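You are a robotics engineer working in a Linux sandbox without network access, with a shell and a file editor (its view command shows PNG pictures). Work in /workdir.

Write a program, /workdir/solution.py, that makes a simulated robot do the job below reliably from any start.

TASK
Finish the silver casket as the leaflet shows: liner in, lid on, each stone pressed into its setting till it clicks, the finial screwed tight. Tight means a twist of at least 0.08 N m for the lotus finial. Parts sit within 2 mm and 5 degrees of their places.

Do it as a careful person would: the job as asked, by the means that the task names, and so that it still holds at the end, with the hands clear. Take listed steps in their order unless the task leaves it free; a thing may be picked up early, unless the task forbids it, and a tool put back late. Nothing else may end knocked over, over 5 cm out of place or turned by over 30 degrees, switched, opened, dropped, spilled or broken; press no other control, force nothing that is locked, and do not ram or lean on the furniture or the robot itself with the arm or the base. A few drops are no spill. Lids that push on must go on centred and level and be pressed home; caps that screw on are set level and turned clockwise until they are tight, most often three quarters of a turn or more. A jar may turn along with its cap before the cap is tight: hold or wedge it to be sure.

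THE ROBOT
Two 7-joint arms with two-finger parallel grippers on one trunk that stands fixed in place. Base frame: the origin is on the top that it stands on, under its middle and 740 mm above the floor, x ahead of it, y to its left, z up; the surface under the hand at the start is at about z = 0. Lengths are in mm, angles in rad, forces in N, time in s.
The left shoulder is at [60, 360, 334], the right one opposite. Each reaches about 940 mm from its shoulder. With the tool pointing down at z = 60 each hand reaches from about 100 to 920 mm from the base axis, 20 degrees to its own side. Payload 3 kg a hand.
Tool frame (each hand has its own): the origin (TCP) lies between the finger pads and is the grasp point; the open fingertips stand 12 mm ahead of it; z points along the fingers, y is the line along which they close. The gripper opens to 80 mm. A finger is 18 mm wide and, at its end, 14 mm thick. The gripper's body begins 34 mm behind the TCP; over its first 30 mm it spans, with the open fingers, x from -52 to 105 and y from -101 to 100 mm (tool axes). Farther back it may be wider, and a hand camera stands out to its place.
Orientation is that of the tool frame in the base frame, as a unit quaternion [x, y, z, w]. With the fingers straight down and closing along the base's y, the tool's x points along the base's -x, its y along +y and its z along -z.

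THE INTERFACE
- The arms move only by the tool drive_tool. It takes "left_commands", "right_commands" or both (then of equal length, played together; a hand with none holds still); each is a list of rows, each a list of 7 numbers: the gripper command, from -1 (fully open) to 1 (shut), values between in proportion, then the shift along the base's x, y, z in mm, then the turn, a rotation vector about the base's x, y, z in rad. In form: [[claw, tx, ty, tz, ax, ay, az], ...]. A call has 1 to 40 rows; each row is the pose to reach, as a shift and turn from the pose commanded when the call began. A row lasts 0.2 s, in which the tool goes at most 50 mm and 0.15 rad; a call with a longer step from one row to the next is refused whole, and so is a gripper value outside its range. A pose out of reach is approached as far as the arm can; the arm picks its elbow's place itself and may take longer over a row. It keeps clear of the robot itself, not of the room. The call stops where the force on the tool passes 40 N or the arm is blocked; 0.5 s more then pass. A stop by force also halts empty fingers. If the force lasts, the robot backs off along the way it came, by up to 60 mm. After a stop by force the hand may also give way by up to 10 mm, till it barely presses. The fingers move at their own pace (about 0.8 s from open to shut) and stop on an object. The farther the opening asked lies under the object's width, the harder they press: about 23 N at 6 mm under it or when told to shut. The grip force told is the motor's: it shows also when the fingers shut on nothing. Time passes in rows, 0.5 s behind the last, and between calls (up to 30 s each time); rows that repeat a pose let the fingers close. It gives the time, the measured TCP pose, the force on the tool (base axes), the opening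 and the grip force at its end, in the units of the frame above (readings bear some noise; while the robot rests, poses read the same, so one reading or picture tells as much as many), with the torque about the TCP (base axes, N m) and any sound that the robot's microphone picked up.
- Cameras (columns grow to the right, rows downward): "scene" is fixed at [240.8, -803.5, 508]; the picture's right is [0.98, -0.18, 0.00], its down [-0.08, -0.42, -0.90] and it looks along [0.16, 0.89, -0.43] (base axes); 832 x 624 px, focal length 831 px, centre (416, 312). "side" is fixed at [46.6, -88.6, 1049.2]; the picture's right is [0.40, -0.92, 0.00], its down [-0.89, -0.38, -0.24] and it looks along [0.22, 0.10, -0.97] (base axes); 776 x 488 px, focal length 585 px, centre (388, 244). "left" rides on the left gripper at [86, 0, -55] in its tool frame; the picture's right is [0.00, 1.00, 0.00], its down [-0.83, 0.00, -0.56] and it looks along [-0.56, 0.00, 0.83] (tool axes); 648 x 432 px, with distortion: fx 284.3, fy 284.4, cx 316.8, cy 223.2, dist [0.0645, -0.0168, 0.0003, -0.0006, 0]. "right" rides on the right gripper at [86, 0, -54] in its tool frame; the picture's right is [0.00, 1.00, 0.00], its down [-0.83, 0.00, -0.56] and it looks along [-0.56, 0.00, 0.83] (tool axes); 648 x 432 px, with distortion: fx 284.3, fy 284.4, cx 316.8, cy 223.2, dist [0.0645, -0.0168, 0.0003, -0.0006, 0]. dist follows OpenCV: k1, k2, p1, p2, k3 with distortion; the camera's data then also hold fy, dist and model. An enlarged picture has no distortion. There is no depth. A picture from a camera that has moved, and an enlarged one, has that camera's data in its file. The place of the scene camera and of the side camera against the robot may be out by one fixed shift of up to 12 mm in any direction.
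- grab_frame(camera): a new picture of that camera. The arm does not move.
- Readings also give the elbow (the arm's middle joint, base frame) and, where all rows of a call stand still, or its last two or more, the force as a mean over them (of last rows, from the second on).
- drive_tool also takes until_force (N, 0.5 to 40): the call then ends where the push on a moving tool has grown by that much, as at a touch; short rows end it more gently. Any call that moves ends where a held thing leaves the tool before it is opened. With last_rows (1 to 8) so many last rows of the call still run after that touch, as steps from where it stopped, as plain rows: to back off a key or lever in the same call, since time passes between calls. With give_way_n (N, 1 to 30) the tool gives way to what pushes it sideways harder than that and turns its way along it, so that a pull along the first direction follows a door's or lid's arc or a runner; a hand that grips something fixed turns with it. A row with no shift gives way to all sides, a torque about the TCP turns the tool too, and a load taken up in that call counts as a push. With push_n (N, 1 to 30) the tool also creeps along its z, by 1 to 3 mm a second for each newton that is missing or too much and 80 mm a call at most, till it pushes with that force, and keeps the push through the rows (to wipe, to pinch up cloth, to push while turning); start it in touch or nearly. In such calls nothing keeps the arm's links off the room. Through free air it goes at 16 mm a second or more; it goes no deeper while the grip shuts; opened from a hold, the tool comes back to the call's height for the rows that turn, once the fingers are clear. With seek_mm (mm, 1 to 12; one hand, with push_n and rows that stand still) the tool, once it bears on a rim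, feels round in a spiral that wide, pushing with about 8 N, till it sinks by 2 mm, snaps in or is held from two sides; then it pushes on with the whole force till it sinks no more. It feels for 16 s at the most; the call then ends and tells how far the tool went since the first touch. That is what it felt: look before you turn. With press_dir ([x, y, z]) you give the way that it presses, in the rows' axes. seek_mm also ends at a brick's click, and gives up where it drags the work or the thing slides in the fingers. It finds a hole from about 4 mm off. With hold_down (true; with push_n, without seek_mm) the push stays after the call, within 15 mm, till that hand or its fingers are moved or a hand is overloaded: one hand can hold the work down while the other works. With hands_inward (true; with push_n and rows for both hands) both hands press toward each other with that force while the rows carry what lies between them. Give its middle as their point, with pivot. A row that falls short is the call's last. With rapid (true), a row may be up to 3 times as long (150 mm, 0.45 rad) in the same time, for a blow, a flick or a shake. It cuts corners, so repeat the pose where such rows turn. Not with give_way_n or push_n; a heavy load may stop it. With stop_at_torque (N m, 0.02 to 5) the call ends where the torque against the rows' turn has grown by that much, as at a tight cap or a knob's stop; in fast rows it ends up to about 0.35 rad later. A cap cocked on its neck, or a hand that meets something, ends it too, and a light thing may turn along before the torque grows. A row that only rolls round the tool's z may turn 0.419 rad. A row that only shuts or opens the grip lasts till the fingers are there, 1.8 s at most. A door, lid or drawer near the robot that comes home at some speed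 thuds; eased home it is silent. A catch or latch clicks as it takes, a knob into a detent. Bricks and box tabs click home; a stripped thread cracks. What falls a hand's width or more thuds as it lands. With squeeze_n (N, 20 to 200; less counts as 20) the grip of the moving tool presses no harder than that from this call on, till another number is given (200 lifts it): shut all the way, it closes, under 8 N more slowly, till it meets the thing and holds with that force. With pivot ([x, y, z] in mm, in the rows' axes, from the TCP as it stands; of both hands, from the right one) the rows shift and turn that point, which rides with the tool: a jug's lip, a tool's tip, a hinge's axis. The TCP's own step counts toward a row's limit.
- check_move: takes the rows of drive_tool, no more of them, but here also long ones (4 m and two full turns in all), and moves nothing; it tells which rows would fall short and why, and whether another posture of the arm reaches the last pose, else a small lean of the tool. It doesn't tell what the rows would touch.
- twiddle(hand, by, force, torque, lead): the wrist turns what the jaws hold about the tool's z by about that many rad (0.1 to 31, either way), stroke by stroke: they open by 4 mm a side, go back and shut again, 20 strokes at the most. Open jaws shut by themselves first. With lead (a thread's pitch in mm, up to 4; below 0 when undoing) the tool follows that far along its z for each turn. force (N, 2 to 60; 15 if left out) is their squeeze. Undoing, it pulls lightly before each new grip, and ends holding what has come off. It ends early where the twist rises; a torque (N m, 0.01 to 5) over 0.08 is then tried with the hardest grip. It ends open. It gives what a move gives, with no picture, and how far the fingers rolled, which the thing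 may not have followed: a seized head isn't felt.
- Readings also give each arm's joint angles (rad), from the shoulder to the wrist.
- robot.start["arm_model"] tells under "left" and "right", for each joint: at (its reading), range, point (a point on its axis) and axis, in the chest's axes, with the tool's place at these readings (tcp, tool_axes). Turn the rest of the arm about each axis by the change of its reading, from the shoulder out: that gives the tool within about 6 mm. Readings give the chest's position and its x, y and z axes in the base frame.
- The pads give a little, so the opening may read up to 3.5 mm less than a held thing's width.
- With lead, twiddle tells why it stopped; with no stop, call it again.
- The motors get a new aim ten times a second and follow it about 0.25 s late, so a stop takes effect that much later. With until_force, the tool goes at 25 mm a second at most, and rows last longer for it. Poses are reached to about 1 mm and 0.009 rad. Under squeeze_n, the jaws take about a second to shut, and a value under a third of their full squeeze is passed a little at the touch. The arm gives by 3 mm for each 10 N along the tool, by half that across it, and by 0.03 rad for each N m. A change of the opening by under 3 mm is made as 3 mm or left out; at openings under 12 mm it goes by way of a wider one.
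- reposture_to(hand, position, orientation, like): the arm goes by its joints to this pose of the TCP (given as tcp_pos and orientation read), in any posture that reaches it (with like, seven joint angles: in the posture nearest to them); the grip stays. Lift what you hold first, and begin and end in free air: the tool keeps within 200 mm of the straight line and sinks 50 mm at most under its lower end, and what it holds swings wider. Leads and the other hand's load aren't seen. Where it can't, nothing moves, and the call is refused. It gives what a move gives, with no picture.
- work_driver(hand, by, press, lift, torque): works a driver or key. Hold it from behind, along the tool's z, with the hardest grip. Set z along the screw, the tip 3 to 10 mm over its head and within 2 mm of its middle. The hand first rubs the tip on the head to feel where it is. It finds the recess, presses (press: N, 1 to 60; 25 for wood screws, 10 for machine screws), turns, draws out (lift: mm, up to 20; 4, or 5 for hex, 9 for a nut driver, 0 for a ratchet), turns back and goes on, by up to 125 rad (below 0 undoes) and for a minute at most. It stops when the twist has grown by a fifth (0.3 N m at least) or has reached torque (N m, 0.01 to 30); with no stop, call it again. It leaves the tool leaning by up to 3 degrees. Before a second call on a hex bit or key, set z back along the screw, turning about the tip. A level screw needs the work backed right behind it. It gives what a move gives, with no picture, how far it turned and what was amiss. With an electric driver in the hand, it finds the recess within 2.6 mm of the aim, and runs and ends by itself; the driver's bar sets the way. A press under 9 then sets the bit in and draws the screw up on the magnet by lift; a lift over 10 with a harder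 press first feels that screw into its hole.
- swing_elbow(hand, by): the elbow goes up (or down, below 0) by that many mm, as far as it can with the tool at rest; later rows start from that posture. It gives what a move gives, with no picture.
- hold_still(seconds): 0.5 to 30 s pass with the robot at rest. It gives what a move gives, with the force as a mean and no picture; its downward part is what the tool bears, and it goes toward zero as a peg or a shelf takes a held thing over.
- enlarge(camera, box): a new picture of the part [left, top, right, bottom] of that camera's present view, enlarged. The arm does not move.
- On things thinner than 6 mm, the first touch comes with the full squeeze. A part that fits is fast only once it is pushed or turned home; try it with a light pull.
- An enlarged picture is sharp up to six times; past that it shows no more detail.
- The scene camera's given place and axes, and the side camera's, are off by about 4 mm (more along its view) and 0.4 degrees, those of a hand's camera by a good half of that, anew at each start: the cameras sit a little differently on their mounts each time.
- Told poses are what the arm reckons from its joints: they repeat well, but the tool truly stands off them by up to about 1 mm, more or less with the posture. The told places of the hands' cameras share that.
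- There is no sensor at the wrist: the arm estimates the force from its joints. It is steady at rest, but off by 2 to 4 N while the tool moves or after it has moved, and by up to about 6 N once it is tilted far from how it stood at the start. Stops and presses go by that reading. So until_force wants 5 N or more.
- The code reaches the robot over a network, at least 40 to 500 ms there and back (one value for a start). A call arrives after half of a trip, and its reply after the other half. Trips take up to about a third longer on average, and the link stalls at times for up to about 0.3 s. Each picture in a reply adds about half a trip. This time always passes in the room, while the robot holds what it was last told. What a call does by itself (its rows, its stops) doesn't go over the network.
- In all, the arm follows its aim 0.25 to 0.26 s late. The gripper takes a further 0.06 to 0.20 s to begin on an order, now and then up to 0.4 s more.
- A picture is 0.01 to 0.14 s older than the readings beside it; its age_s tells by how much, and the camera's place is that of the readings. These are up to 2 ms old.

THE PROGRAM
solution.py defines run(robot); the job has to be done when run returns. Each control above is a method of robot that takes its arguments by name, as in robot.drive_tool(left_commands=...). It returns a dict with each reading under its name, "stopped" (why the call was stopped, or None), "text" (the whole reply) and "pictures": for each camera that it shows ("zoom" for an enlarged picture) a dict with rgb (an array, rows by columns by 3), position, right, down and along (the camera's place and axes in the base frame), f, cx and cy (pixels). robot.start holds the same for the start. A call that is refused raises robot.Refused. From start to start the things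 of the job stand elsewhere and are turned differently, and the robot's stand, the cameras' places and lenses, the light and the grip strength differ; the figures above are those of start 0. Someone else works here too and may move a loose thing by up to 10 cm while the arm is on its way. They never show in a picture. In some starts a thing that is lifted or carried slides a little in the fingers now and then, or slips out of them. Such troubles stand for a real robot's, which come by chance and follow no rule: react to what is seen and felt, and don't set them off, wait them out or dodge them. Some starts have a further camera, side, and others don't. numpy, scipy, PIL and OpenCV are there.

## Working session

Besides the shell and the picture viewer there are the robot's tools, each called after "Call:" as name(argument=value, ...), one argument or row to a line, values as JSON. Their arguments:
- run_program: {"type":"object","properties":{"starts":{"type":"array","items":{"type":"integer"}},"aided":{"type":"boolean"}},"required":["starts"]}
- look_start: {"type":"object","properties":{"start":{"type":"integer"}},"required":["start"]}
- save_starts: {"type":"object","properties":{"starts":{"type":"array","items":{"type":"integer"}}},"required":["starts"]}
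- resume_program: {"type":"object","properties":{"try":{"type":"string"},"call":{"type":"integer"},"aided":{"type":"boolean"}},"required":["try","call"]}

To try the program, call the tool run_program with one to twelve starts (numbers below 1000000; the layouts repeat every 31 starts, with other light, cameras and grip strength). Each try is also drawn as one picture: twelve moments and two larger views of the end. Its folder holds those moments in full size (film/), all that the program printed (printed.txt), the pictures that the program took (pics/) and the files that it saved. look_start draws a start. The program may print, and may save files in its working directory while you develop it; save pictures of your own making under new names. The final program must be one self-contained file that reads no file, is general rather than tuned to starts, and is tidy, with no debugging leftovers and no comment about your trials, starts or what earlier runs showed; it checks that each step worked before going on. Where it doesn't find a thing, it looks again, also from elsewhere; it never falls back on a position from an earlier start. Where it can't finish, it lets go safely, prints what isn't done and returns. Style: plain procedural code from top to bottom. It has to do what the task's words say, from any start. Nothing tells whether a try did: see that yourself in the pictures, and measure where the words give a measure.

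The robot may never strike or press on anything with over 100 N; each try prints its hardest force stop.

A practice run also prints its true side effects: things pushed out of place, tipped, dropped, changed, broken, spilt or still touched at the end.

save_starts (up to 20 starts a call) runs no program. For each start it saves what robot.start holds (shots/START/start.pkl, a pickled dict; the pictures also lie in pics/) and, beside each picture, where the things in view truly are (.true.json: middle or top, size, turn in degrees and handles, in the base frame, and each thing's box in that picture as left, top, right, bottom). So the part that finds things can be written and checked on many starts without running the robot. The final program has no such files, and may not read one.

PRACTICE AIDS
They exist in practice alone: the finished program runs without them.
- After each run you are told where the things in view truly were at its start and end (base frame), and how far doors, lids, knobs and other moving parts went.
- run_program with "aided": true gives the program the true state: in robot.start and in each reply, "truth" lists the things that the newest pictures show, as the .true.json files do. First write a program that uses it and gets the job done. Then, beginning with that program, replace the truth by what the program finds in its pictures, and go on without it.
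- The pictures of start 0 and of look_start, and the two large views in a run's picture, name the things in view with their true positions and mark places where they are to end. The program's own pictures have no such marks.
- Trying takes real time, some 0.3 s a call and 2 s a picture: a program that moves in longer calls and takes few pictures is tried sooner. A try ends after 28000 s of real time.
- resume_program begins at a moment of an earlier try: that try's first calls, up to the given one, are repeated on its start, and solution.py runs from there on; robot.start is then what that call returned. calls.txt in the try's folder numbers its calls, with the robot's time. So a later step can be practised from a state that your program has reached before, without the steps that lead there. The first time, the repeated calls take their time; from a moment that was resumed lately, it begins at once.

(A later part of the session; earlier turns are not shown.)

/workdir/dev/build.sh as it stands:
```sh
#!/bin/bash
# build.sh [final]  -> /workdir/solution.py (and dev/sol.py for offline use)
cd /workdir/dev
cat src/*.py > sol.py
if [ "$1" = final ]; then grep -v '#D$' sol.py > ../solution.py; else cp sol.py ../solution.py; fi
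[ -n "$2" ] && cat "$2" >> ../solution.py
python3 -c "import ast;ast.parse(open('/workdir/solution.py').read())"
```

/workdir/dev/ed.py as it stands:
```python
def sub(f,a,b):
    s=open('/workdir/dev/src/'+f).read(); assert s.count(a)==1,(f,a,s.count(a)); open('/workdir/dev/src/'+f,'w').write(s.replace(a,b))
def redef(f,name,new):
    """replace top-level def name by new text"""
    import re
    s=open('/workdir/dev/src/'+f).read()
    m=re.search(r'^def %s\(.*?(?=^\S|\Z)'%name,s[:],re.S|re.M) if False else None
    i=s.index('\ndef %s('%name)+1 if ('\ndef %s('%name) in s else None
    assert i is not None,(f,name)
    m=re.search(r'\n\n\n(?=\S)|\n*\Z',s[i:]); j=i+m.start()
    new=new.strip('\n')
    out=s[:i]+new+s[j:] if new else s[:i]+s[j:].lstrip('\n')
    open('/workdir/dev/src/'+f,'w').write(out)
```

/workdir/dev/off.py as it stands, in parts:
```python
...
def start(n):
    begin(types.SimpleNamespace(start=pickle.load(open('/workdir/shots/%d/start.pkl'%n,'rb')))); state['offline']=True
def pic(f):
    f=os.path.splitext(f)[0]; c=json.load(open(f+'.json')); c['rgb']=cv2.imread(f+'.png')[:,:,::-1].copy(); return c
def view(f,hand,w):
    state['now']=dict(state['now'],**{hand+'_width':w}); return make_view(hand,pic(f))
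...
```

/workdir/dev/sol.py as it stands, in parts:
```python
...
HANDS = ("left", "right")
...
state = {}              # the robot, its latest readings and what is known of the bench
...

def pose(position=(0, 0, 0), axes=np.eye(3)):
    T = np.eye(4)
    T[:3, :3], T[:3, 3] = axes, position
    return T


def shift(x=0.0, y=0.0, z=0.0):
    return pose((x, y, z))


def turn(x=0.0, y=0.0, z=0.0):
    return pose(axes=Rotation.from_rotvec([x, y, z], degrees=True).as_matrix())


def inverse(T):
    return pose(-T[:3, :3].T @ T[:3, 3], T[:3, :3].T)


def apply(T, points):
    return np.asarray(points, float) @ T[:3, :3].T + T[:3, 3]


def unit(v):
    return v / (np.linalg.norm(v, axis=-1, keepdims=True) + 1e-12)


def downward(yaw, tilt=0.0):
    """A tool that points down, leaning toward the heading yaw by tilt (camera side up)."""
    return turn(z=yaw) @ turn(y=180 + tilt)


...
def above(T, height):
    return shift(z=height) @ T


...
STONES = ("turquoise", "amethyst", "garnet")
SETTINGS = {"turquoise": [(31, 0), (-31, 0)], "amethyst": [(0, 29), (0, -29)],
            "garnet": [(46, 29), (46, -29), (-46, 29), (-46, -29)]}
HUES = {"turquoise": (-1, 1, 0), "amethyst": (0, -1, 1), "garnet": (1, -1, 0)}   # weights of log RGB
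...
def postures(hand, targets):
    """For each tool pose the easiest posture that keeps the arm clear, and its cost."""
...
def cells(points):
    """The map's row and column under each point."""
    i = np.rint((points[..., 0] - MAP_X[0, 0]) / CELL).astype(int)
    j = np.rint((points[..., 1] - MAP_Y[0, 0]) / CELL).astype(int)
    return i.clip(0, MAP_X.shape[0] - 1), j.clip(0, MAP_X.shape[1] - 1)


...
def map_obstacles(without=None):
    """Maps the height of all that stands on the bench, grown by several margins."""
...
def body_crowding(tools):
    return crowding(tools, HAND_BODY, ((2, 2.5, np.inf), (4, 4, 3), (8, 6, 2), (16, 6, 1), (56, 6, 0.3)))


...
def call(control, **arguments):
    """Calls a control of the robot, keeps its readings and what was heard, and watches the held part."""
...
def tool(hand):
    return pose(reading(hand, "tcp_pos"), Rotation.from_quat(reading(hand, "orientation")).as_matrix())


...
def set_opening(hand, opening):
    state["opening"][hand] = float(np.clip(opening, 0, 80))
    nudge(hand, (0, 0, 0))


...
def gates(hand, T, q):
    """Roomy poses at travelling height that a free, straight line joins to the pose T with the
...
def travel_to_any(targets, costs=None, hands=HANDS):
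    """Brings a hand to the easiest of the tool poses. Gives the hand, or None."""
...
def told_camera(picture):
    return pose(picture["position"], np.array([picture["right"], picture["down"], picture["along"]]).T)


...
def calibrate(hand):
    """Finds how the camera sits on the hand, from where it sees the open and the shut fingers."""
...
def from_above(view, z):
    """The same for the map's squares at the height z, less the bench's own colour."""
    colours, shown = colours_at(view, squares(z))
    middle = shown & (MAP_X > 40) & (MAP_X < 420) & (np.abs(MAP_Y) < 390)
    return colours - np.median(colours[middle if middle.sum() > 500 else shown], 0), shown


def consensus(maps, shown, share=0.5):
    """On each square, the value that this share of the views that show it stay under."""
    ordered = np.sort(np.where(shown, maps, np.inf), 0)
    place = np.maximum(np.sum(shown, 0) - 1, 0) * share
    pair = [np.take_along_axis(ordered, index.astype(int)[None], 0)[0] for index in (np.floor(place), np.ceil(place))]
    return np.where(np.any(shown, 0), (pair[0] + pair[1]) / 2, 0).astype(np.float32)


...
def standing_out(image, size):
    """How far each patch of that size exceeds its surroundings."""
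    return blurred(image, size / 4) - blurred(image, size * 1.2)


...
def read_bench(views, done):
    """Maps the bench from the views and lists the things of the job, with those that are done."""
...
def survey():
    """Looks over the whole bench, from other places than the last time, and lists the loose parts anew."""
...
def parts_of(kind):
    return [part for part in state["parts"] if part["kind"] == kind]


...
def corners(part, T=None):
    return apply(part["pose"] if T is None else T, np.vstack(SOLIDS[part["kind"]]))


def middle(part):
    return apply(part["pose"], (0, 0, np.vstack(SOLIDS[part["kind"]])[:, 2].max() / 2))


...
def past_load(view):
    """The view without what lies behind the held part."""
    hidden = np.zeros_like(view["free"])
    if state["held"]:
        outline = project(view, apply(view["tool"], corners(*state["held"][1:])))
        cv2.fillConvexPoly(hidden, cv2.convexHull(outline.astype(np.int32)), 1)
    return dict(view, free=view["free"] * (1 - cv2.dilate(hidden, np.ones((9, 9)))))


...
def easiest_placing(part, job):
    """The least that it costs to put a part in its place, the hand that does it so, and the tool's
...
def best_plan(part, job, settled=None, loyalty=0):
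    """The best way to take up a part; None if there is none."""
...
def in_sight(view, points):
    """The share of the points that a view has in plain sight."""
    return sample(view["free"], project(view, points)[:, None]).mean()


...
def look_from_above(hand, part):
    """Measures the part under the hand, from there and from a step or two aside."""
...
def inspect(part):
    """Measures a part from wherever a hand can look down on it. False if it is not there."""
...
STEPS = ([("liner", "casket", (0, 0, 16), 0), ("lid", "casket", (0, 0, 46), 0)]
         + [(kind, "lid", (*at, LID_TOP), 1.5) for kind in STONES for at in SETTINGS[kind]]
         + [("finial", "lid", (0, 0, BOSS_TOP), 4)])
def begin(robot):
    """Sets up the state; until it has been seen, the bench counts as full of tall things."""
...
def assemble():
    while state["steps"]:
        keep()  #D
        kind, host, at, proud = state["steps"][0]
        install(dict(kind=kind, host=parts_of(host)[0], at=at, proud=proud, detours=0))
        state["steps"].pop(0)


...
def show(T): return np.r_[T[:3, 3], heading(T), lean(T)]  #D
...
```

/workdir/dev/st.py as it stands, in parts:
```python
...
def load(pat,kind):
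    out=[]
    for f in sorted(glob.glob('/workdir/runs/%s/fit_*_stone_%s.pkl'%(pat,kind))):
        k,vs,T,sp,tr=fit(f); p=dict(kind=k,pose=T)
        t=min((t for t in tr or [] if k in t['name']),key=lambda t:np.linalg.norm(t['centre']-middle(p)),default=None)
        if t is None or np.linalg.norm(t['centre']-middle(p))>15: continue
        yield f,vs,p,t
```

View /workdir/v/g214.png

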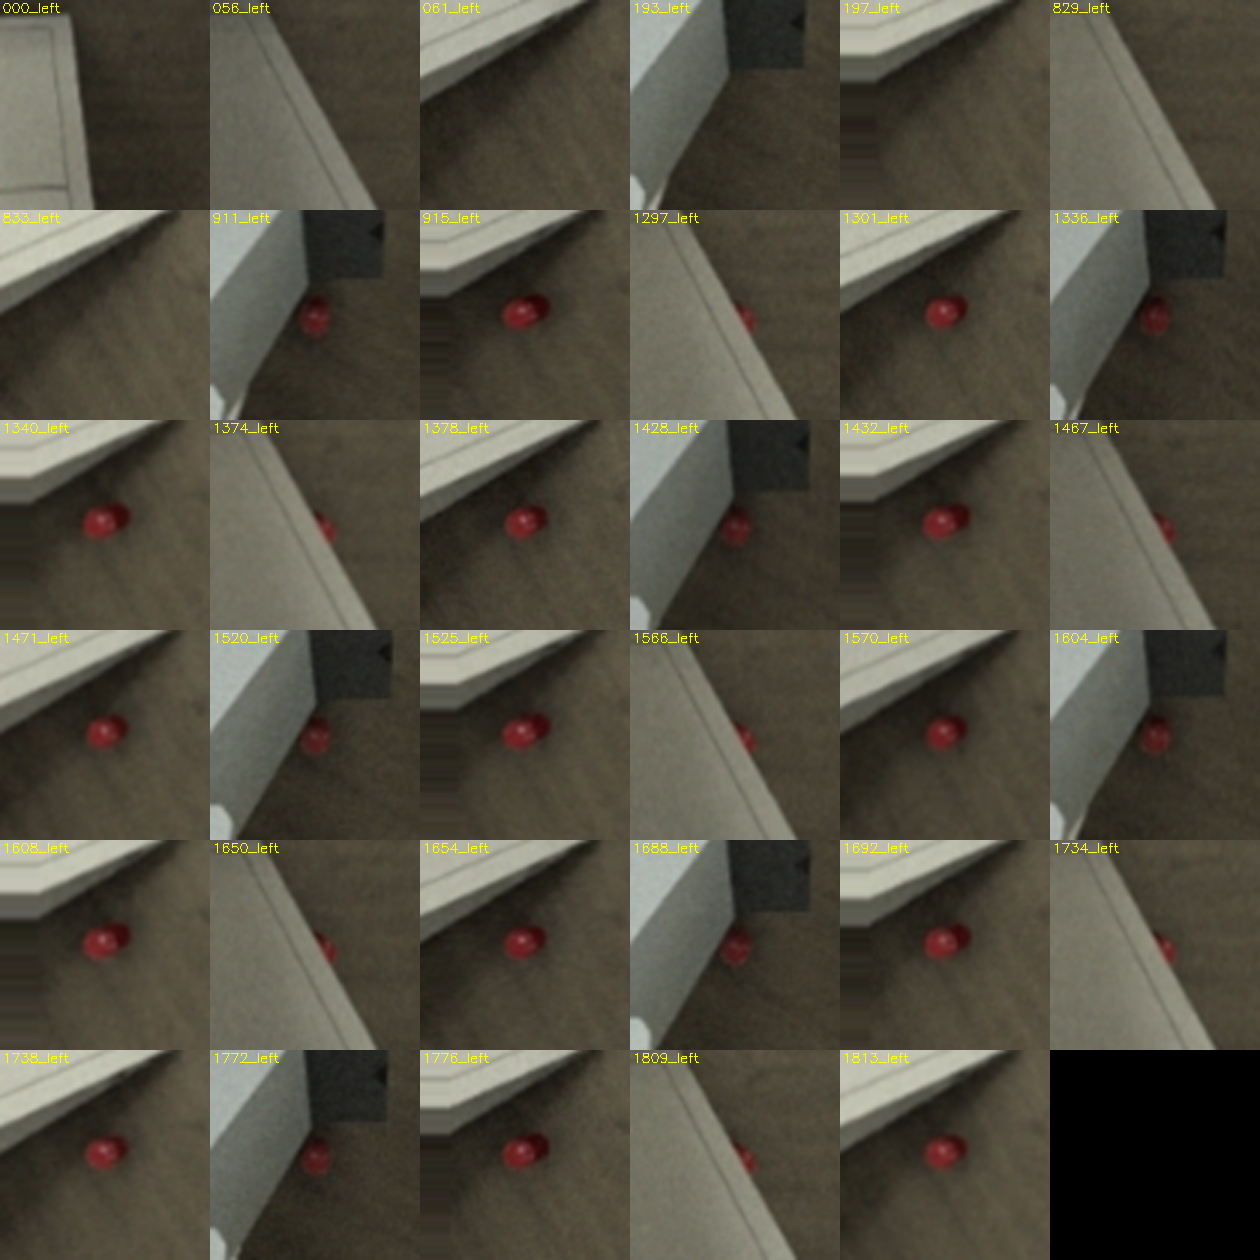

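View /workdir/v/ends.png

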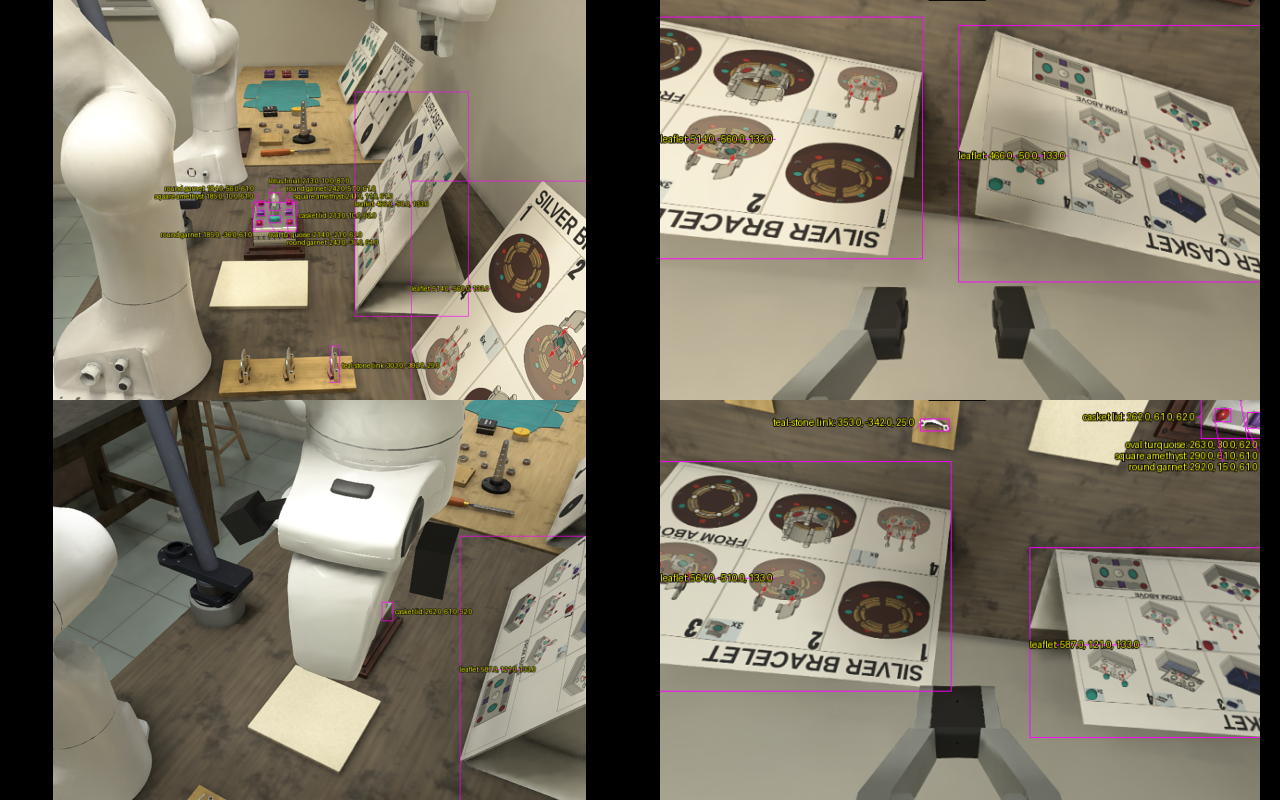

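```bash
cd /workdir/dev; cat > _b.py <<'E'
from off import *
R='/workdir/runs/065_start214/pics/'
start(28)
casket=dict(kind='casket',score=1,set=True,pose=shift(263,460,0)@turn(z=-90))
lid=dict(kind='lid',score=1,set=True,pose=casket['pose']@shift(z=46))
liner=dict(kind='liner',score=1,set=True,pose=casket['pose']@shift(z=16))
done=[casket,liner,lid]+[dict(kind=k,score=1,set=True,pose=lid['pose']@shift(*a,10)) for k in STONES for a in SETTINGS[k] if np.hypot(*(apply(lid['pose'],(*a,0))[:2]-(292,413)))>5]
tiles=[]
for names in (['1781_right','1785_right','1789_right','1801_left','1805_left','1809_left','1813_left'],['1743_right','1747_right','1751_right','1755_right','1764_left','1768_left','1772_left','1776_left']):
    vs=[view(R+n+'.png',n.split('_')[1],8) for n in names]
    found=read_bench(vs,done)
    print([(p['kind'][:3],middle(p).round(),round(float(p['score']),2)) for p in found if not p.get('set')])
    at=cells(np.array([544,600.])); print('ground',state['ground'][at],state['ground'][at[0],at[1]-15:at[1]+16:2])
    colours, shown = map(np.array, zip(*[from_above(v, 6) for v in vs]))
    b=consensus(colours.mean(3),shown)
    tint=consensus(colours@np.float32(HUES['garnet']),shown,.62); print('tint',standing_out(tint,12)[at[0]-3:at[0]+4,at[1]-3:at[1]+4].max(),shown[:,at[0],at[1]])
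    im=np.uint8(np.clip(100+np.dstack([consensus(colours[...,k],shown) for k in (2,1,0)])*90,0,255))
    for lv,col in ((12,(0,255,0)),(100,(255,0,0))):
        cs,_=cv2.findContours(np.uint8(state['ground']>lv),cv2.RETR_LIST,cv2.CHAIN_APPROX_NONE); cv2.drawContours(im,cs,-1,col,1)
    tiles.append(cv2.resize(im[::-1,::-1][30:430,:650],None,fx=1.6,fy=1.6))
cv2.imwrite('/workdir/v/m214.png',np.vstack(tiles))
t=[]
for s in (216,218):
    fs=sorted(glob.glob('/workdir/runs/065_start%d/pics/*zoom*.png'%s),key=lambda f:int(os.path.basename(f).split('_')[0]))
    t.append(np.hstack([cv2.resize(cv2.imread(f),(420,300)) for f in fs[-3:]]))
cv2.imwrite('/workdir/v/ends.png',np.vstack(t))
E
python3 _b.py; python3 - <<'E'
import json,glob
print([t for f in glob.glob('/workdir/shots/28/pics/*scene*.true.json') for t in json.load(open(f))['things'] if 'leaflet' in t['name']])
E
```

```text
[('boa', array([286., 274.,   4.]), 0.78), ('ame', array([214., 470.,  17.]), 0.25), ('gar', array([544., 602.,   5.]), 0.36), ('gar', array([216., 418.,  17.]), 0.32), ('gar', array([216., 522.,  17.]), 0.29), ('gar', array([282., 524.,  17.]), 0.26), ('fin', array([395., 156.,  10.]), 1.08)]
ground 0.0 [81.16 81.35 81.53 81.71 54.02  0.    0.    0.    0.    0.    0.    0.    0.    0.    0.    0.  ]
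tint 0.36408257 [False False False False False  True  True]
[('boa', array([284., 274.,   4.]), 0.78), ('tur', array([256., 528.,  18.]), 0.29), ('gar', array([544., 600.,   5.]), 0.51), ('gar', array([312., 486.,  17.]), 0.34), ('gar', array([226., 554.,   5.]), 0.28), ('gar', array([294., 554.,   5.]), 0.25), ('gar', array([228., 538.,  17.]), 0.22), ('fin', array([391., 156.,  10.]), 0.96)]
ground 0.0 [81.16 81.35 81.53 81.71 54.02  0.    0.    0.    0.    0.    0.    0.    0.    0.    0.    0.  ]
tint 0.51033115 [False False False False False False  True  True]
[{'name': 'leaflet', 'centre': [564.0, -110.0, 133.0], 'size': [420.0, 193.0, 265.0], 'yaw': -90.0, 'tilt': 0, 'foot_top_z': [0.0, 265.0], 'box': [590, 453, 816, 543]}, {'name': 'leaflet', 'centre': [600.0, 369.0, 133.0], 'size': [420.0, 193.0, 265.0], 'yaw': -88.0, 'tilt': 0, 'foot_top_z': [0.0, 265.0], 'box': [524, 0, 832, 447]}]
```

View /workdir/v/m214.png

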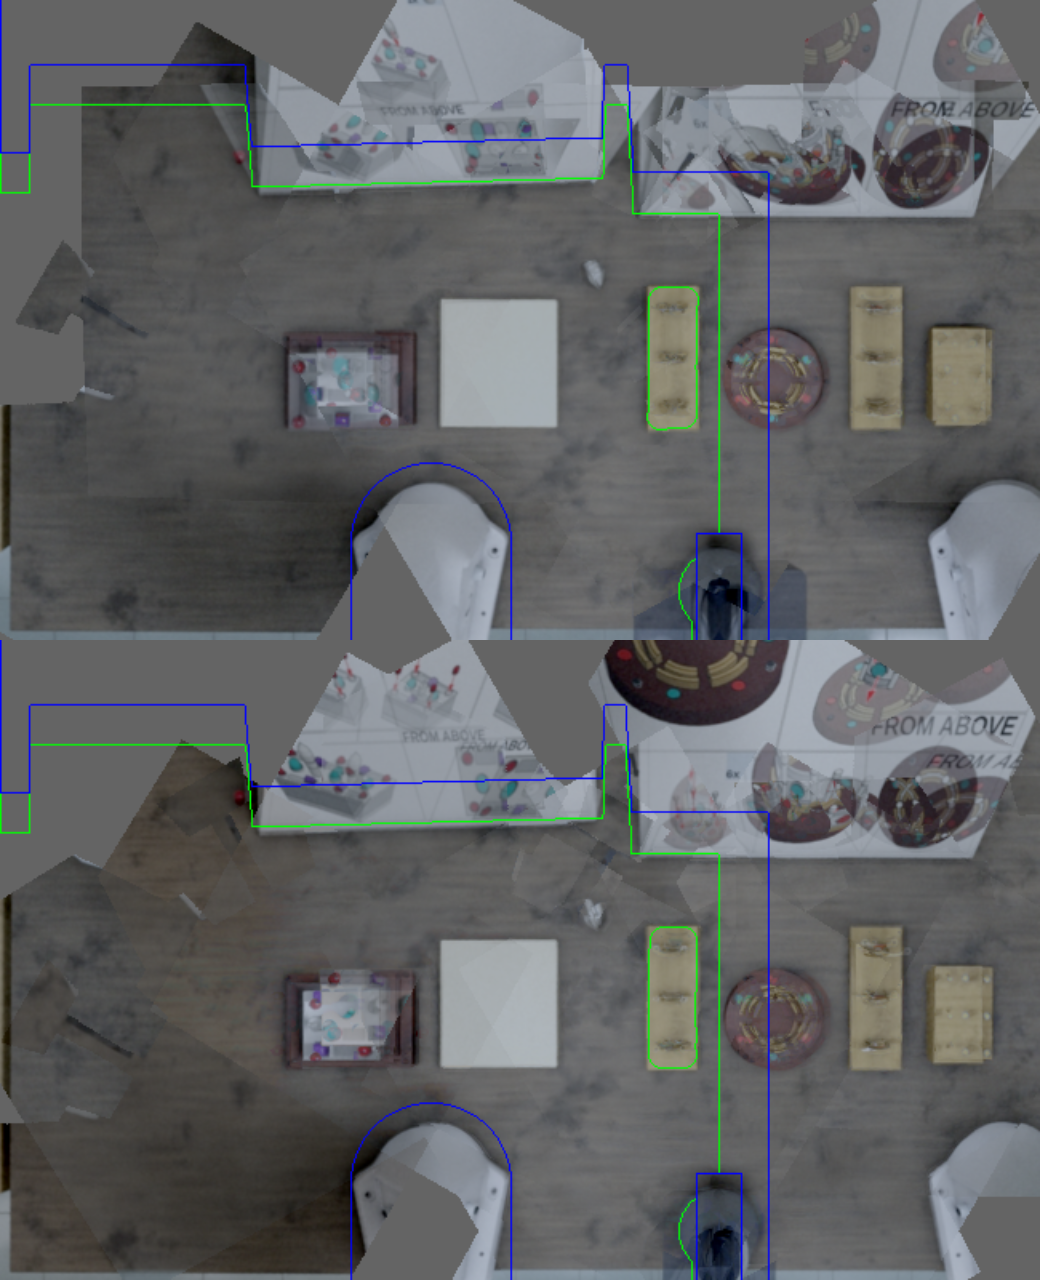

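View /workdir/v/ends.png

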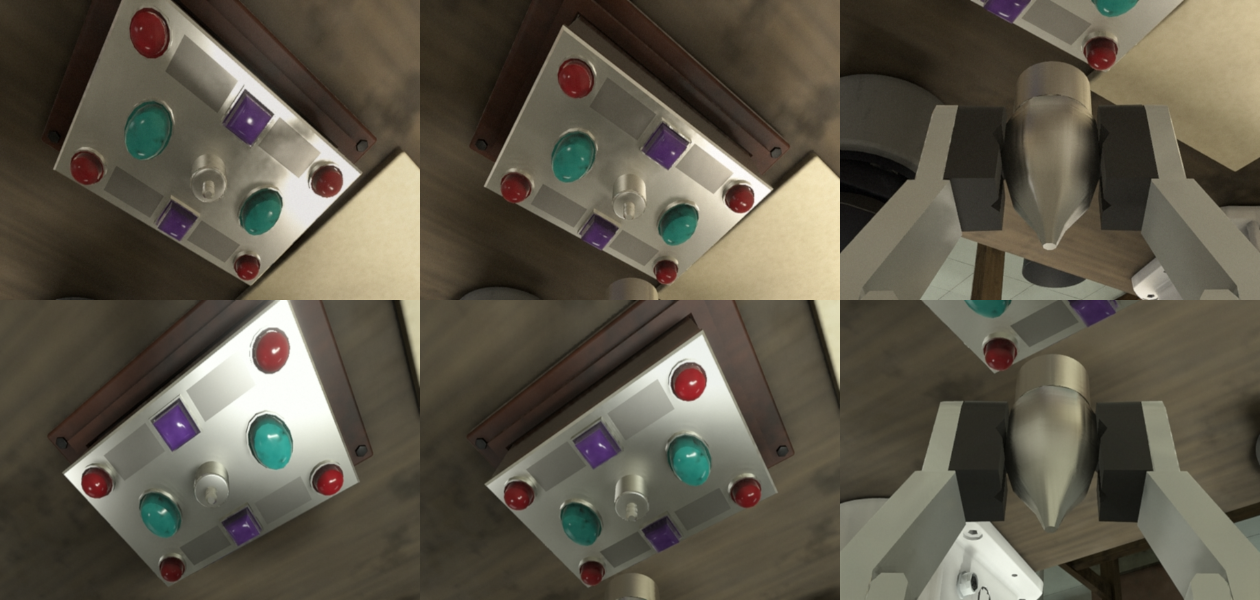

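```bash
cd /workdir/dev; cat > c214.py <<'E'
from off import *
R='/workdir/runs/065_start214/pics/'
def setup():
    start(28)
    casket=dict(kind='casket',score=1,set=True,pose=shift(263,460,0)@turn(z=-90))
    lid=dict(kind='lid',score=1,set=True,pose=casket['pose']@shift(z=46))
    liner=dict(kind='liner',score=1,set=True,pose=casket['pose']@shift(z=16))
    done=[casket,liner,lid]+[dict(kind=k,score=1,set=True,pose=lid['pose']@shift(*a,10)) for k in STONES for a in SETTINGS[k] if np.hypot(*(apply(lid['pose'],(*a,0))[:2]-(292,413)))>5]
    vs=[view(R+n+'.png',n.split('_')[1],8) for n in ['1743_right','1747_right','1751_right','1755_right','1764_left','1768_left','1772_left','1776_left']]
    found=read_bench(vs,done)
    part=max([p for p in found if p['kind']=='garnet' and not p.get('set')],key=lambda p:p['score'])
    state['parts']=done+[p for p in found if p['kind'] in('board','finial')]+[part]
    map_obstacles()
    job=dict(kind='garnet',host=lid,at=(46,29,10),proud=1.5,detours=0)
    job["ease"], job["setter"], job["tilt"] = easiest_placing(part, job)
    return part,job
E
cat > _b.py <<'E'
from c214 import *
part,job=setup()
t=time.time(); plan=best_plan(part,job); print(time.time()-t, plan and {k:(show(v) if k=='tool' else v) for k,v in plan.items()})
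targets = [shift(*middle(part)) @ shift(z=height) @ downward(yaw, tilt) for yaw in range(0, 360, 30) for tilt in (0, 30) for height in (70, 120)]
map_obstacles(); print(body_crowding(targets).reshape(12,4))
if plan:
    map_obstacles(without=part); state['opening']['left']=40
    g=gates('left',above(plan['tool'],45),plan['q']); print([show(e) for e,_ in g][:4])
fs=sorted(glob.glob(R+'*zoom*.png'),key=lambda f:int(os.path.basename(f).split('_')[0]))
tiles=[]
for f in fs:
    n=int(os.path.basename(f).split('_')[0])
    if 833<n<880 or n>1260:
        c=pic(f); print(n,np.round(c['position']),np.round(c['along'],2)); im=cv2.resize(c['rgb'][:,:,::-1],(210,160)); cv2.putText(im,str(n),(2,12),0,.45,(0,255,255)); tiles.append(im)
tiles+=[0*tiles[0]]*(-len(tiles)%6)
cv2.imwrite('/workdir/v/g214.png',np.vstack([np.hstack(tiles[i:i+6]) for i in range(0,len(tiles),6)]))
E
python3 _b.py; awk '$1>=1195 && $1<=1300' ../runs/065_start214/calls.txt | awk '{printf "%s:%s:%s ",$1,$2,substr($4,1,5)}'
```

```text
8.831675291061401 {'tool': array([513.55, 602.36,  15.63, -84.  , 157.  ]), 'opening': 80, 'after': 23.0, 'final': False, 'cost': 11.753979759422712, 'hand': 'left', 'q': array([-0.7 ,  0.48,  0.13,  2.18,  0.45,  0.73,  0.72])}
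[[inf inf inf inf]
 [inf inf inf inf]
 [inf inf inf inf]
 [inf inf 1.3 1.3]
 [inf inf inf 0.3]
 [inf inf inf 1.3]
 [inf inf inf 1.3]
 [inf inf inf inf]
 [inf inf inf inf]
 [inf inf inf inf]
 [inf 6.3 inf inf]
 [inf inf inf inf]]
[array([523.97, 661.45, 150.  , -84.  , 157.  ]), array([534.39, 720.54, 150.  , -84.  , 157.  ]), array([513.55, 602.36, 150.  , -84.  , 157.  ]), array([559.52, 640.93, 150.  , -84.  , 157.  ])]
841 [400. 447. 144.] [ 0.54  0.14 -0.83]
845 [284. 415. 114.] [ 0.54  0.14 -0.83]
847 [370. 440. 115.] [ 0.54  0.14 -0.83]
1269 [518. 541. 143.] [-0.02  0.22 -0.98]
1346 [255. 486. 152.] [ 0.27 -0.01 -0.96]
1387 [225. 512. 171.] [-0.32  0.25 -0.91]
1390 [293. 549. 142.] [-0.32  0.25 -0.91]
1392 [274. 475. 141.] [-0.32  0.25 -0.91]
1438 [516. 542. 142.] [-0.01  0.22 -0.98]
1479 [267. 513. 178.] [ 0.06  0.04 -1.  ]
1482 [231. 573. 178.] [ 0.06  0.04 -1.  ]
1484 [242. 498. 178.] [ 0.06  0.04 -1.  ]
1533 [224. 569. 161.] [ 0.01 -0.24 -0.97]
1536 [294. 628. 162.] [ 0.01 -0.24 -0.97]
1538 [223. 539. 161.] [ 0.01 -0.24 -0.97]
1617 [293. 553. 158.] [ 0.   -0.1  -0.99]
1620 [362. 613. 158.] [ 0.01 -0.1  -0.99]
1622 [292. 524. 158.] [ 0.01 -0.1  -0.99]
1701 [316. 486. 152.] [ 0.27 -0.01 -0.96]
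1704 [346. 416. 152.] [ 0.27 -0.01 -0.96]
1706 [255. 486. 152.] [ 0.27 -0.01 -0.96]
1195:1906.1:drive 1196:1906.4:grab_ 1197:1911.1:repos 1198:1915.7:repos 1199:1915.9:check 1200:1918.0:drive 1201:1918.3:grab_ 1202:1920.3:repos 1203:1920.6:check 1204:1921.9:drive 1205:1922.3:grab_ 1206:1925.3:repos 1207:1925.6:check 1208:1927.1:drive 1209:1927.3:grab_ 1210:1929.9:repos 1211:1930.1:check 1212:1932.3:drive 1213:1932.6:grab_ 1214:1951.5:repos 1215:1954.3:repos 1216:1954.6:check 1217:1955.9:drive 1218:1956.1:grab_ 1219:1958.8:repos 1220:1959.0:check 1221:1960.4:drive 1222:1960.6:grab_ 1223:1962.6:repos 1224:1962.8:check 1225:1964.2:drive 1226:1964.4:grab_ 1227:1967.1:repos 1228:1967.4:check 1229:1968.8:drive 1230:1969.0:grab_ 1231:1970.5:drive 1232:1971.6:drive 1233:1974.5:drive 1234:1977.3:repos 1235:1980.9:repos 1236:1985.8:repos 1237:1986.1:check 1238:1987.4:drive 1239:1987.7:grab_ 1240:1990.1:repos 1241:1990.4:check 1242:1991.7:drive 1243:1992.0:grab_ 1244:1994.7:repos 1245:1995.0:check 1246:1996.3:drive 1247:1996.6:grab_ 1248:1998.8:repos 1249:1999.1:check 1250:2000.4:drive 1251:2000.7:grab_ 1252:2017.5:repos 1253:2017.8:check 1254:2019.3:drive 1255:2020.8:drive 1256:2022.3:drive 1257:2022.6:enlar 1258:2023.1:check 1259:2027.8:drive 1260:2030.2:repos 1261:2033.4:repos 1262:2033.6:check 1263:2035.0:drive 1264:2035.2:grab_ 1265:2037.3:repos 1266:2037.5:check 1267:2038.9:drive 1268:2039.3:grab_ 1269:2041.5:repos 1270:2041.7:check 1271:2043.0:drive 1272:2043.3:grab_ 1273:2048.0:repos 1274:2052.6:repos 1275:2052.8:check 1276:2054.6:drive 1277:2054.8:grab_ 1278:2056.9:repos 1279:2057.1:check 1280:2058.4:drive 1281:2058.7:grab_ 1282:2061.1:repos 1283:2061.3:check 1284:2062.6:drive 1285:2062.9:grab_ 1286:2065.6:repos 1287:2065.8:check 1288:2067.1:drive 1289:2067.4:grab_ 1290:2078.2:repos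 1291:2078.5:check 1292:2084.2:drive 1293:2085.6:drive 1294:2085.9:check 1295:2086.1:check 1296:2087.9:drive 1297:2088.1:enlar 1298:2089.6:drive 1299:2091.5:drive 1300:2091.7:enlar 
```

View /workdir/v/g214.png

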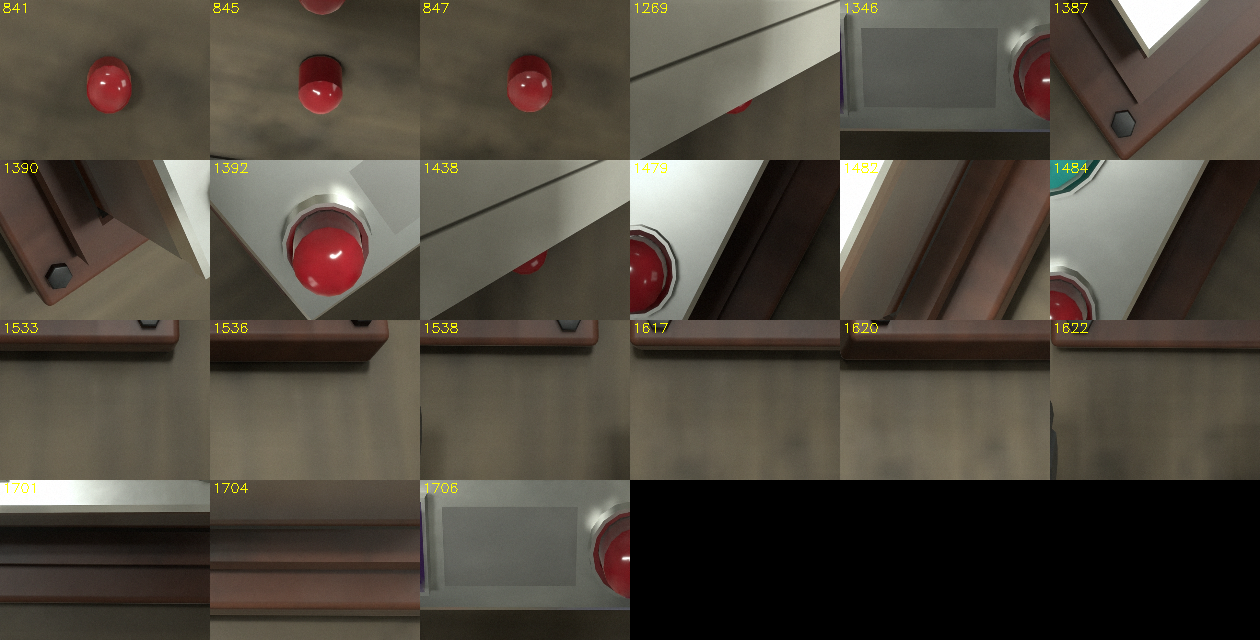

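```bash
cd /workdir/dev; grep -n -i "stop\|force" ../runs/065_start221/calls.txt | head; sed -n 1,112p src/70_handle.py; sed -n 40,70p x12.py
```

```text
# ---------------------------------------------------------------- taking up and putting down

def foreseen(hand, T):
    """The view that a hand's camera will have when the tool is at T, without a picture."""
    view = dict(state["lens"][hand], tool=T, camera=T @ state["mount"][hand], opening=state["opening"][hand])
    return past_load(dict(view, free=unobstructed(view)))


def in_sight(view, points):
    """The share of the points that a view has in plain sight."""
    return sample(view["free"], project(view, points)[:, None]).mean()


def slant(view, part):
    """How far from the vertical a view looks at a part; None if it does not have the whole part in plain sight."""
    ray = np.linspace(middle(part), view["camera"][:3, 3], 30)[2:]
    surround = middle(part) + 1.3 * (corners(part) - middle(part))
    if in_sight(view, surround) == 1 and (ray[:, 2] > state["heights"][2][cells(ray)]).all():
        return np.degrees(np.arccos(unit(ray[-1] - ray[0])[2]))
    return None


def side_steps(hand, part):
    """Tool poses a step from the present one that show a part from other directions: for a large
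    part the fullest view, for a small one the steepest and the flattest view that can be had."""
    hover = tool(hand)
    axes = np.array([unit(np.cross(hover[:3, 1], (0, 0, -1))), hover[:3, 1], (0, 0, 1)])
    steps = [step for step in lattice(range(-90, 91, 30), (0, -70, 70), (0, 30)) if step[:2].any()]
    views = [foreseen(hand, shift(*step @ axes) @ hover) for step in steps]
    if part["kind"] in CORNERS:
        slants = [slant(view, part) for view in views]
        faults = [[np.inf if angle is None else abs(angle - best) for angle in slants] for best in (5, 62)]
    else:
        rim = apply(part["pose"], EDGES[part["kind"]][:, 0])
        faults = [[-40 * in_sight(view, rim) + np.linalg.norm(step - (-70, 0, 0)) / 6
                   for view, step in zip(views, steps)]]
    places = []
    for costs in faults + np.linalg.norm(steps, axis=1) / 10:
        tools = (views[i]["tool"] for i in np.argsort(costs)[:20] if np.isfinite(costs[i]))
        places.append(next((T for T in tools if way_is_clear(hand, T)), None))
    return [T for T in places if T is not None]


def look_from_above(hand, part):
    """Measures the part under the hand, from there and from a step or two aside."""
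    hover, views = tool(hand), []
    for place in side_steps(hand, part) + [hover]:
        if views and place is not hover:
            move(hand, hover, stride=25)
        move(hand, place, stride=25, rest=2)
        views.append(past_load(view_of(hand, part)))
    return locate(part, views)


def inspect(part):
    """Measures a part from wherever a hand can look down on it. False if it is not there."""
    targets = [shift(*middle(part)) @ shift(z=height) @ downward(yaw, tilt)
               for yaw in range(0, 360, 30) for tilt in (0, 30) for height in (70, 120)]
    map_obstacles()
    hand = travel_to_any(targets, costs=[T[2, 3] / 40 for T in targets])
    if hand:
        map_obstacles(without=part if part["kind"] in CORNERS else None)
        set_opening(hand, 60)
    return bool(hand) and look_from_above(hand, part)


def approach(part, job):
    """Brings a hand over a part and measures it there. Gives the plan for taking it up, or None
    if the part is not there or out of the hands' reach."""
    hand, looks = None, 0
    for _ in range(14):
        plan, height = best_plan(part, job, hand, looks ** 2), hover_height(part)
        trace("plan", part["kind"], middle(part), plan and (plan["hand"][0], round(float(plan["cost"]), 1), plan["final"], round(heading(plan["tool"]) + 180), round(np.degrees(np.arcsin(plan["tool"][2, 0]))), plan["after"], round(plan["opening"])))  #D
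        if plan is None and looks:
            break
        if plan is None:
            there = inspect(part)
        else:
            gap, angle = apart(tool(plan["hand"]), above(plan["tool"], height))
            if plan["hand"] == hand and gap < 12 and angle < 10:
                return plan
            before, hand = hand, plan["hand"] if travel(plan["hand"], plan["tool"], plan["q"], height) else None
            if hand is None:
                continue
            if hand == before and looks > 2:
                return plan
            set_opening(hand, max(plan["opening"], 40))
            there = look_from_above(hand, part)
        if not there:
            state["missing"].append((part["kind"], middle(part)))
            survey()
            return None
        looks += 1
    part["score"] = 0       # others of its kind come first
    return None


def squared(part, T):
    """A part's pose once the fingers of the tool at T have turned it square to their pads."""
    if part["kind"] in ROUND or lean(part["pose"]) > 8:
        return part["pose"]
    return part["pose"] @ turn(z=(heading(T) - heading(part["pose"]) + 45) % 90 - 45)


def take_up(hand, part, target, opening):
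    """Grips a part from above and lifts it. False if something is in the fingers' way or the grip fails."""
    entry = shift(*part["pose"][:3, 2] * 22 * askew(part)) @ target      # a leaning box is entered along its axis
    height = tool(hand)[2, 3] - entry[2, 3]
    state["opening"][hand] = opening
    settle(hand, above(entry, height), within=1.0)
    if not (lower(hand, height - 6) or lower(hand, 5, stride=1.2)):
        settle(hand, target, within=0.5, until_force=9)
            plan = approach(part, job)
            print(kind, "wanted", at, "is", middle(part), "lean", round(lean(part["pose"])), "plan", plan and (plan["hand"], round(plan["cost"], 1), round(np.degrees(np.arcsin(plan["tool"][2, 0]))), apply(inverse(plan["tool"]), apply(part["pose"], (0, 0, 3.15))), plan["opening"]))
            if plan and take_up(plan["hand"], part, plan["tool"], plan["opening"]):
                print("  taken, width", reading(plan["hand"], "width"))
                put_down(job, plan["after"])
                print("  put down", inspect(part), show(part["pose"]))
            else:
                print("  NOT taken"); survey()
        except Slipped:
            print("  slipped"); survey()
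    withdraw()
```

```bash
cd /workdir/dev; cat > _e.py <<'E'
from ed import sub
f='70_handle.py'
sub(f,'''def slant(view, part):
    """How far from the vertical a view looks at a part; None if it does not have the whole part in plain sight."""
    ray = np.linspace(middle(part), view["camera"][:3, 3], 30)[2:]
    surround = middle(part) + 1.3 * (corners(part) - middle(part))
    if in_sight(view, surround) == 1 and (ray[:, 2] > state["heights"][2][cells(ray)]).all():
        return np.degrees(np.arccos(unit(ray[-1] - ray[0])[2]))
''','''def hidden(part, camera):
    """Whether something on the bench stands between a part and a camera."""
    ray = np.linspace(middle(part), camera[:3, 3], 30)[2:]
    return (ray[:, 2] <= state["heights"][2][cells(ray)]).any()


def slant(view, part):
    """How far from the vertical a view looks at a part; None if it does not have the whole part in plain sight."""
    surround = middle(part) + 1.3 * (corners(part) - middle(part))
    if in_sight(view, surround) == 1 and not hidden(part, view["camera"]):
        return np.degrees(np.arccos(unit(view["camera"][:3, 3] - middle(part))[2]))
''')
sub(f,'''    map_obstacles()
    hand = travel_to_any(targets, costs=[T[2, 3] / 40 for T in targets])
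''','''    map_obstacles(without=part)
    costs = [T[2, 3] / 40 + 20 * hidden(part, T @ state["mount"]["left"]) for T in targets]
    map_obstacles()
    hand = travel_to_any(targets, costs)
''')
sub(f,'''    """Brings a hand over a part and measures it there. Gives the plan for taking it up, or None
    if the part is not there or out of the hands' reach."""
    hand, looks = None, 0
''','''    """Brings a hand over a part and measures it there, or from elsewhere if it is hidden from there.
    Gives the plan for taking it up, or None if the part is not there or out of the hands' reach."""
    hand, looks, inspected = None, 0, False
''')
sub(f,'''            there = inspect(part)
''','''            there = inspected = inspect(part)
''')
sub(f,'''            if hand == before and looks > 2:
                return plan
            set_opening(hand, max(plan["opening"], 40))
            there = look_from_above(hand, part)
''','''            blocked = hidden(part, tool(hand) @ state["mount"][hand])
            if hand == before and looks > 2 or blocked and inspected:
                return plan
            set_opening(hand, max(plan["opening"], 40))
            there = look_from_above(hand, part)
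            if blocked and not there:
                there = inspected = inspect(part)
''')
sub('55_measure.py','''    hidden = np.zeros_like(view["free"])''','''    behind = np.zeros_like(view["free"])''')
sub('55_measure.py','cv2.fillConvexPoly(hidden,','cv2.fillConvexPoly(behind,')
sub('55_measure.py','cv2.dilate(hidden,','cv2.dilate(behind,')
E
python3 _e.py; cat src/*.py > sol.py; grep -n "hidden" sol.py | cut -c1-140; cat > _b.py <<'E'
from c214 import *
part,job=setup()
L=shift(600,369)@turn(z=2)
state['opening']={h:40 for h in HANDS}
for dx,dy in [(48,233),(20,228),(20,245),(48,260),(80,235),(80,270),(20,-230),(48,-232),(10,222)]:
    part['pose']=L@shift(-96+dx,dy,0)
    t=time.time(); plan=best_plan(part,job)
    targets = [shift(*middle(part)) @ shift(z=height) @ downward(yaw, tilt) for yaw in range(0, 360, 30) for tilt in (0, 30) for height in (70, 120)]
    hid=np.array([hidden(part,T@state['mount']['left']) for T in targets]); ok=np.isfinite(body_crowding(targets))
    reach=np.any([np.isfinite(postures(h,targets)[1]) for h in HANDS],0)
    print(middle(part)[:2],'%.0fs'%(time.time()-t),plan and (plan['hand'],show(plan['tool']),round(plan['opening']),'hidden',hidden(part,above(plan['tool'],45)@state['mount']['left'])),'inspect options',(ok&reach).sum(),'in sight',(ok&reach&~hid).sum(),flush=True)
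E
python3 _b.py; awk '$1>=835 && $1<=875' ../runs/065_start214/calls.txt | awk '{printf "%s:%s:%s ",$1,$2,substr($4,1,5)}'
```

```text
726:    a weight that is zero where the point is hidden or has no edge near it."""
1620:def hidden(part, camera):
1629:    if in_sight(view, surround) == 1 and not hidden(part, view["camera"]):
1671:    costs = [T[2, 3] / 40 + 20 * hidden(part, T @ state["mount"]["left"]) for T in targets]
1681:    """Brings a hand over a part and measures it there, or from elsewhere if it is hidden from there.
1698:            blocked = hidden(part, tool(hand) @ state["mount"][hand])
[543.9  600.18] 11s ('left', array([513.47, 602.55,  15.63, -84.  , 157.  ]), 80, 'hidden', True) inspect options 6 in sight 2
[516.09 594.21] 10s ('left', array([500.8 , 602.31,  14.98, -88.  , 166.  ]), 52, 'hidden', True) inspect options 16 in sight 12
[515.5 611.2] 0s ('left', array([513.08, 615.38,  15.57, -60.  , 132.  ]), 22, 'hidden', False) inspect options 20 in sight 20
[542.96 627.17] 0s ('left', array([539.54, 630.58,  15.57, -45.  , 132.  ]), 22, 'hidden', False) inspect options 14 in sight 14
[575.81 603.3 ] 15s None inspect options 1 in sight 0
[574.59 638.28] 0s ('left', array([570.4 , 640.69,  15.57, -30.  , 132.  ]), 22, 'hidden', False) inspect options 7 in sight 7
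[532.07 136.49] 13s None inspect options 3 in sight 3
[560.13 135.47] 13s None inspect options 0 in sight 0
[506.3  587.86] 15s None inspect options 18 in sight 12
835:1269.5:repos 836:1269.7:check 837:1271.0:drive 838:1271.2:grab_ 839:1273.5:repos 840:1273.8:check 841:1275.1:drive 842:1275.4:grab_ 843:1284.3:repos 844:1289.4:repos 845:1289.7:check 846:1291.4:drive 847:1292.8:drive 848:1293.0:check 849:1293.3:check 850:1295.0:drive 851:1295.3:enlar 852:1296.7:drive 853:1298.7:drive 854:1298.9:enlar 855:1301.0:drive 856:1301.2:enlar 857:1305.4:drive 858:1309.0:drive 859:1310.7:drive 860:1312.0:drive 861:1313.2:drive 862:1315.2:drive 863:1316.5:drive 864:1322.9:check 865:1324.4:drive 866:1326.9:repos 867:1327.1:check 868:1328.6:drive 869:1330.8:drive 870:1332.8:drive 871:1334.0:drive 872:1335.5:drive 873:1337.8:check 874:1339.4:drive 875:1340.6:drive 
```

```bash
cd /workdir/dev; awk '$1>=875 && $1<=900' ../runs/065_start214/calls.txt | awk '{printf "%s:%s:%s ",$1,$2,substr($4,1,5)}'; cat > x14.py <<'E'


def run(robot):
    import pickle, types
    first = pickle.load(open("/workdir/shots/28/start.pkl", "rb"))
    begin(types.SimpleNamespace(start=first))
    state["robot"] = robot
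    call("hold_still", seconds=0.5)
    for hand in HANDS:
        state["lens"][hand] = call("grab_frame", camera=hand)["pictures"][hand]
        state["told mount"][hand] = inverse(tool(hand)) @ told_camera(state["lens"][hand])
    state["mount"] = dict(state["told mount"])
    for hand in HANDS:
        calibrate(hand)
    casket = dict(kind="casket", score=1, set=True, pose=shift(263, 460, 0) @ turn(z=-90))
    lid = dict(kind="lid", score=1, set=True, pose=casket["pose"] @ shift(z=46))
    state["parts"] = [casket, dict(kind="liner", score=1, set=True, pose=casket["pose"] @ shift(z=16)), lid] + [
        dict(kind=k, score=1, set=True, pose=lid["pose"] @ shift(*a, 10)) for k in STONES[:2] for a in SETTINGS[k]]
    state["steps"] = STEPS[6:7]
    state["surveys"] = 1
    survey()
    print([(middle(p).round(), round(float(p["score"]), 2)) for p in parts_of("garnet")])
    far = max(parts_of("garnet"), key=lambda p: middle(p)[0])
    far["score"] = 5
    try:
        assemble()
    except Stuck as reason:
        print("Not done:", reason)
E
./build.sh dev x14.py
```

```text
875:1340.6:drive 876:1341.8:drive 877:1343.2:drive 878:1344.4:drive 879:1348.1:drive 880:1353.3:repos 881:1356.8:repos 882:1360.5:repos 883:1360.8:check 884:1362.3:drive 885:1363.7:drive 886:1364.0:check 887:1364.2:check 888:1366.0:drive 889:1366.2:enlar 890:1367.7:drive 891:1369.7:drive 892:1369.9:enlar 893:1372.0:drive 894:1372.2:enlar 895:1375.7:drive 896:1379.1:drive 897:1380.8:drive 898:1382.2:drive 899:1383.5:drive 900:1385.4:drive 
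```

```bash
cd /workdir/dev; grep grab_frame ../runs/065_start214/calls.txt | awk '{printf "%s ",$1}' | cut -c1-300; echo; awk '$1>=775 && $1<=812' ../runs/065_start214/calls.txt | awk '{printf "%s:%s:%s ",$1,$2,substr($4,1,5)}'
```

```text
21 27 31 36 40 46 50 133 137 141 145 154 158 162 166 740 744 748 753 757 761 765 809 813 817 821 830 834 838 842 1188 1192 1196 1201 1205 1209 1213 1218 1222 1226 1230 1239 1243 1247 1251 1264 1268 1272 1277 1281 1285 1289 1309 1313 1317 1321 1330 1334 1338 1342 1355 1359 1363 1368 1372 1376 1380 14

775:1178.2:drive 776:1178.4:enlar 777:1180.4:drive 778:1180.7:enlar 779:1184.1:drive 780:1187.7:drive 781:1189.4:drive 782:1190.8:drive 783:1192.2:drive 784:1193.5:drive 785:1194.8:drive 786:1196.2:drive 787:1197.5:drive 788:1199.5:drive 789:1200.8:drive 790:1201.2:check 791:1202.5:drive 792:1204.2:repos 793:1206.2:repos 794:1207.9:repos 795:1209.4:repos 796:1210.0:check 797:1215.6:drive 798:1215.8:check 799:1216.3:check 800:1217.8:drive 801:1220.7:repos 802:1222.6:repos 803:1222.9:check 804:1223.8:drive 805:1227.5:repos 806:1230.3:repos 807:1230.5:check 808:1231.8:drive 809:1232.1:grab_ 810:1234.7:repos 811:1234.9:check 812:1236.3:drive 
```

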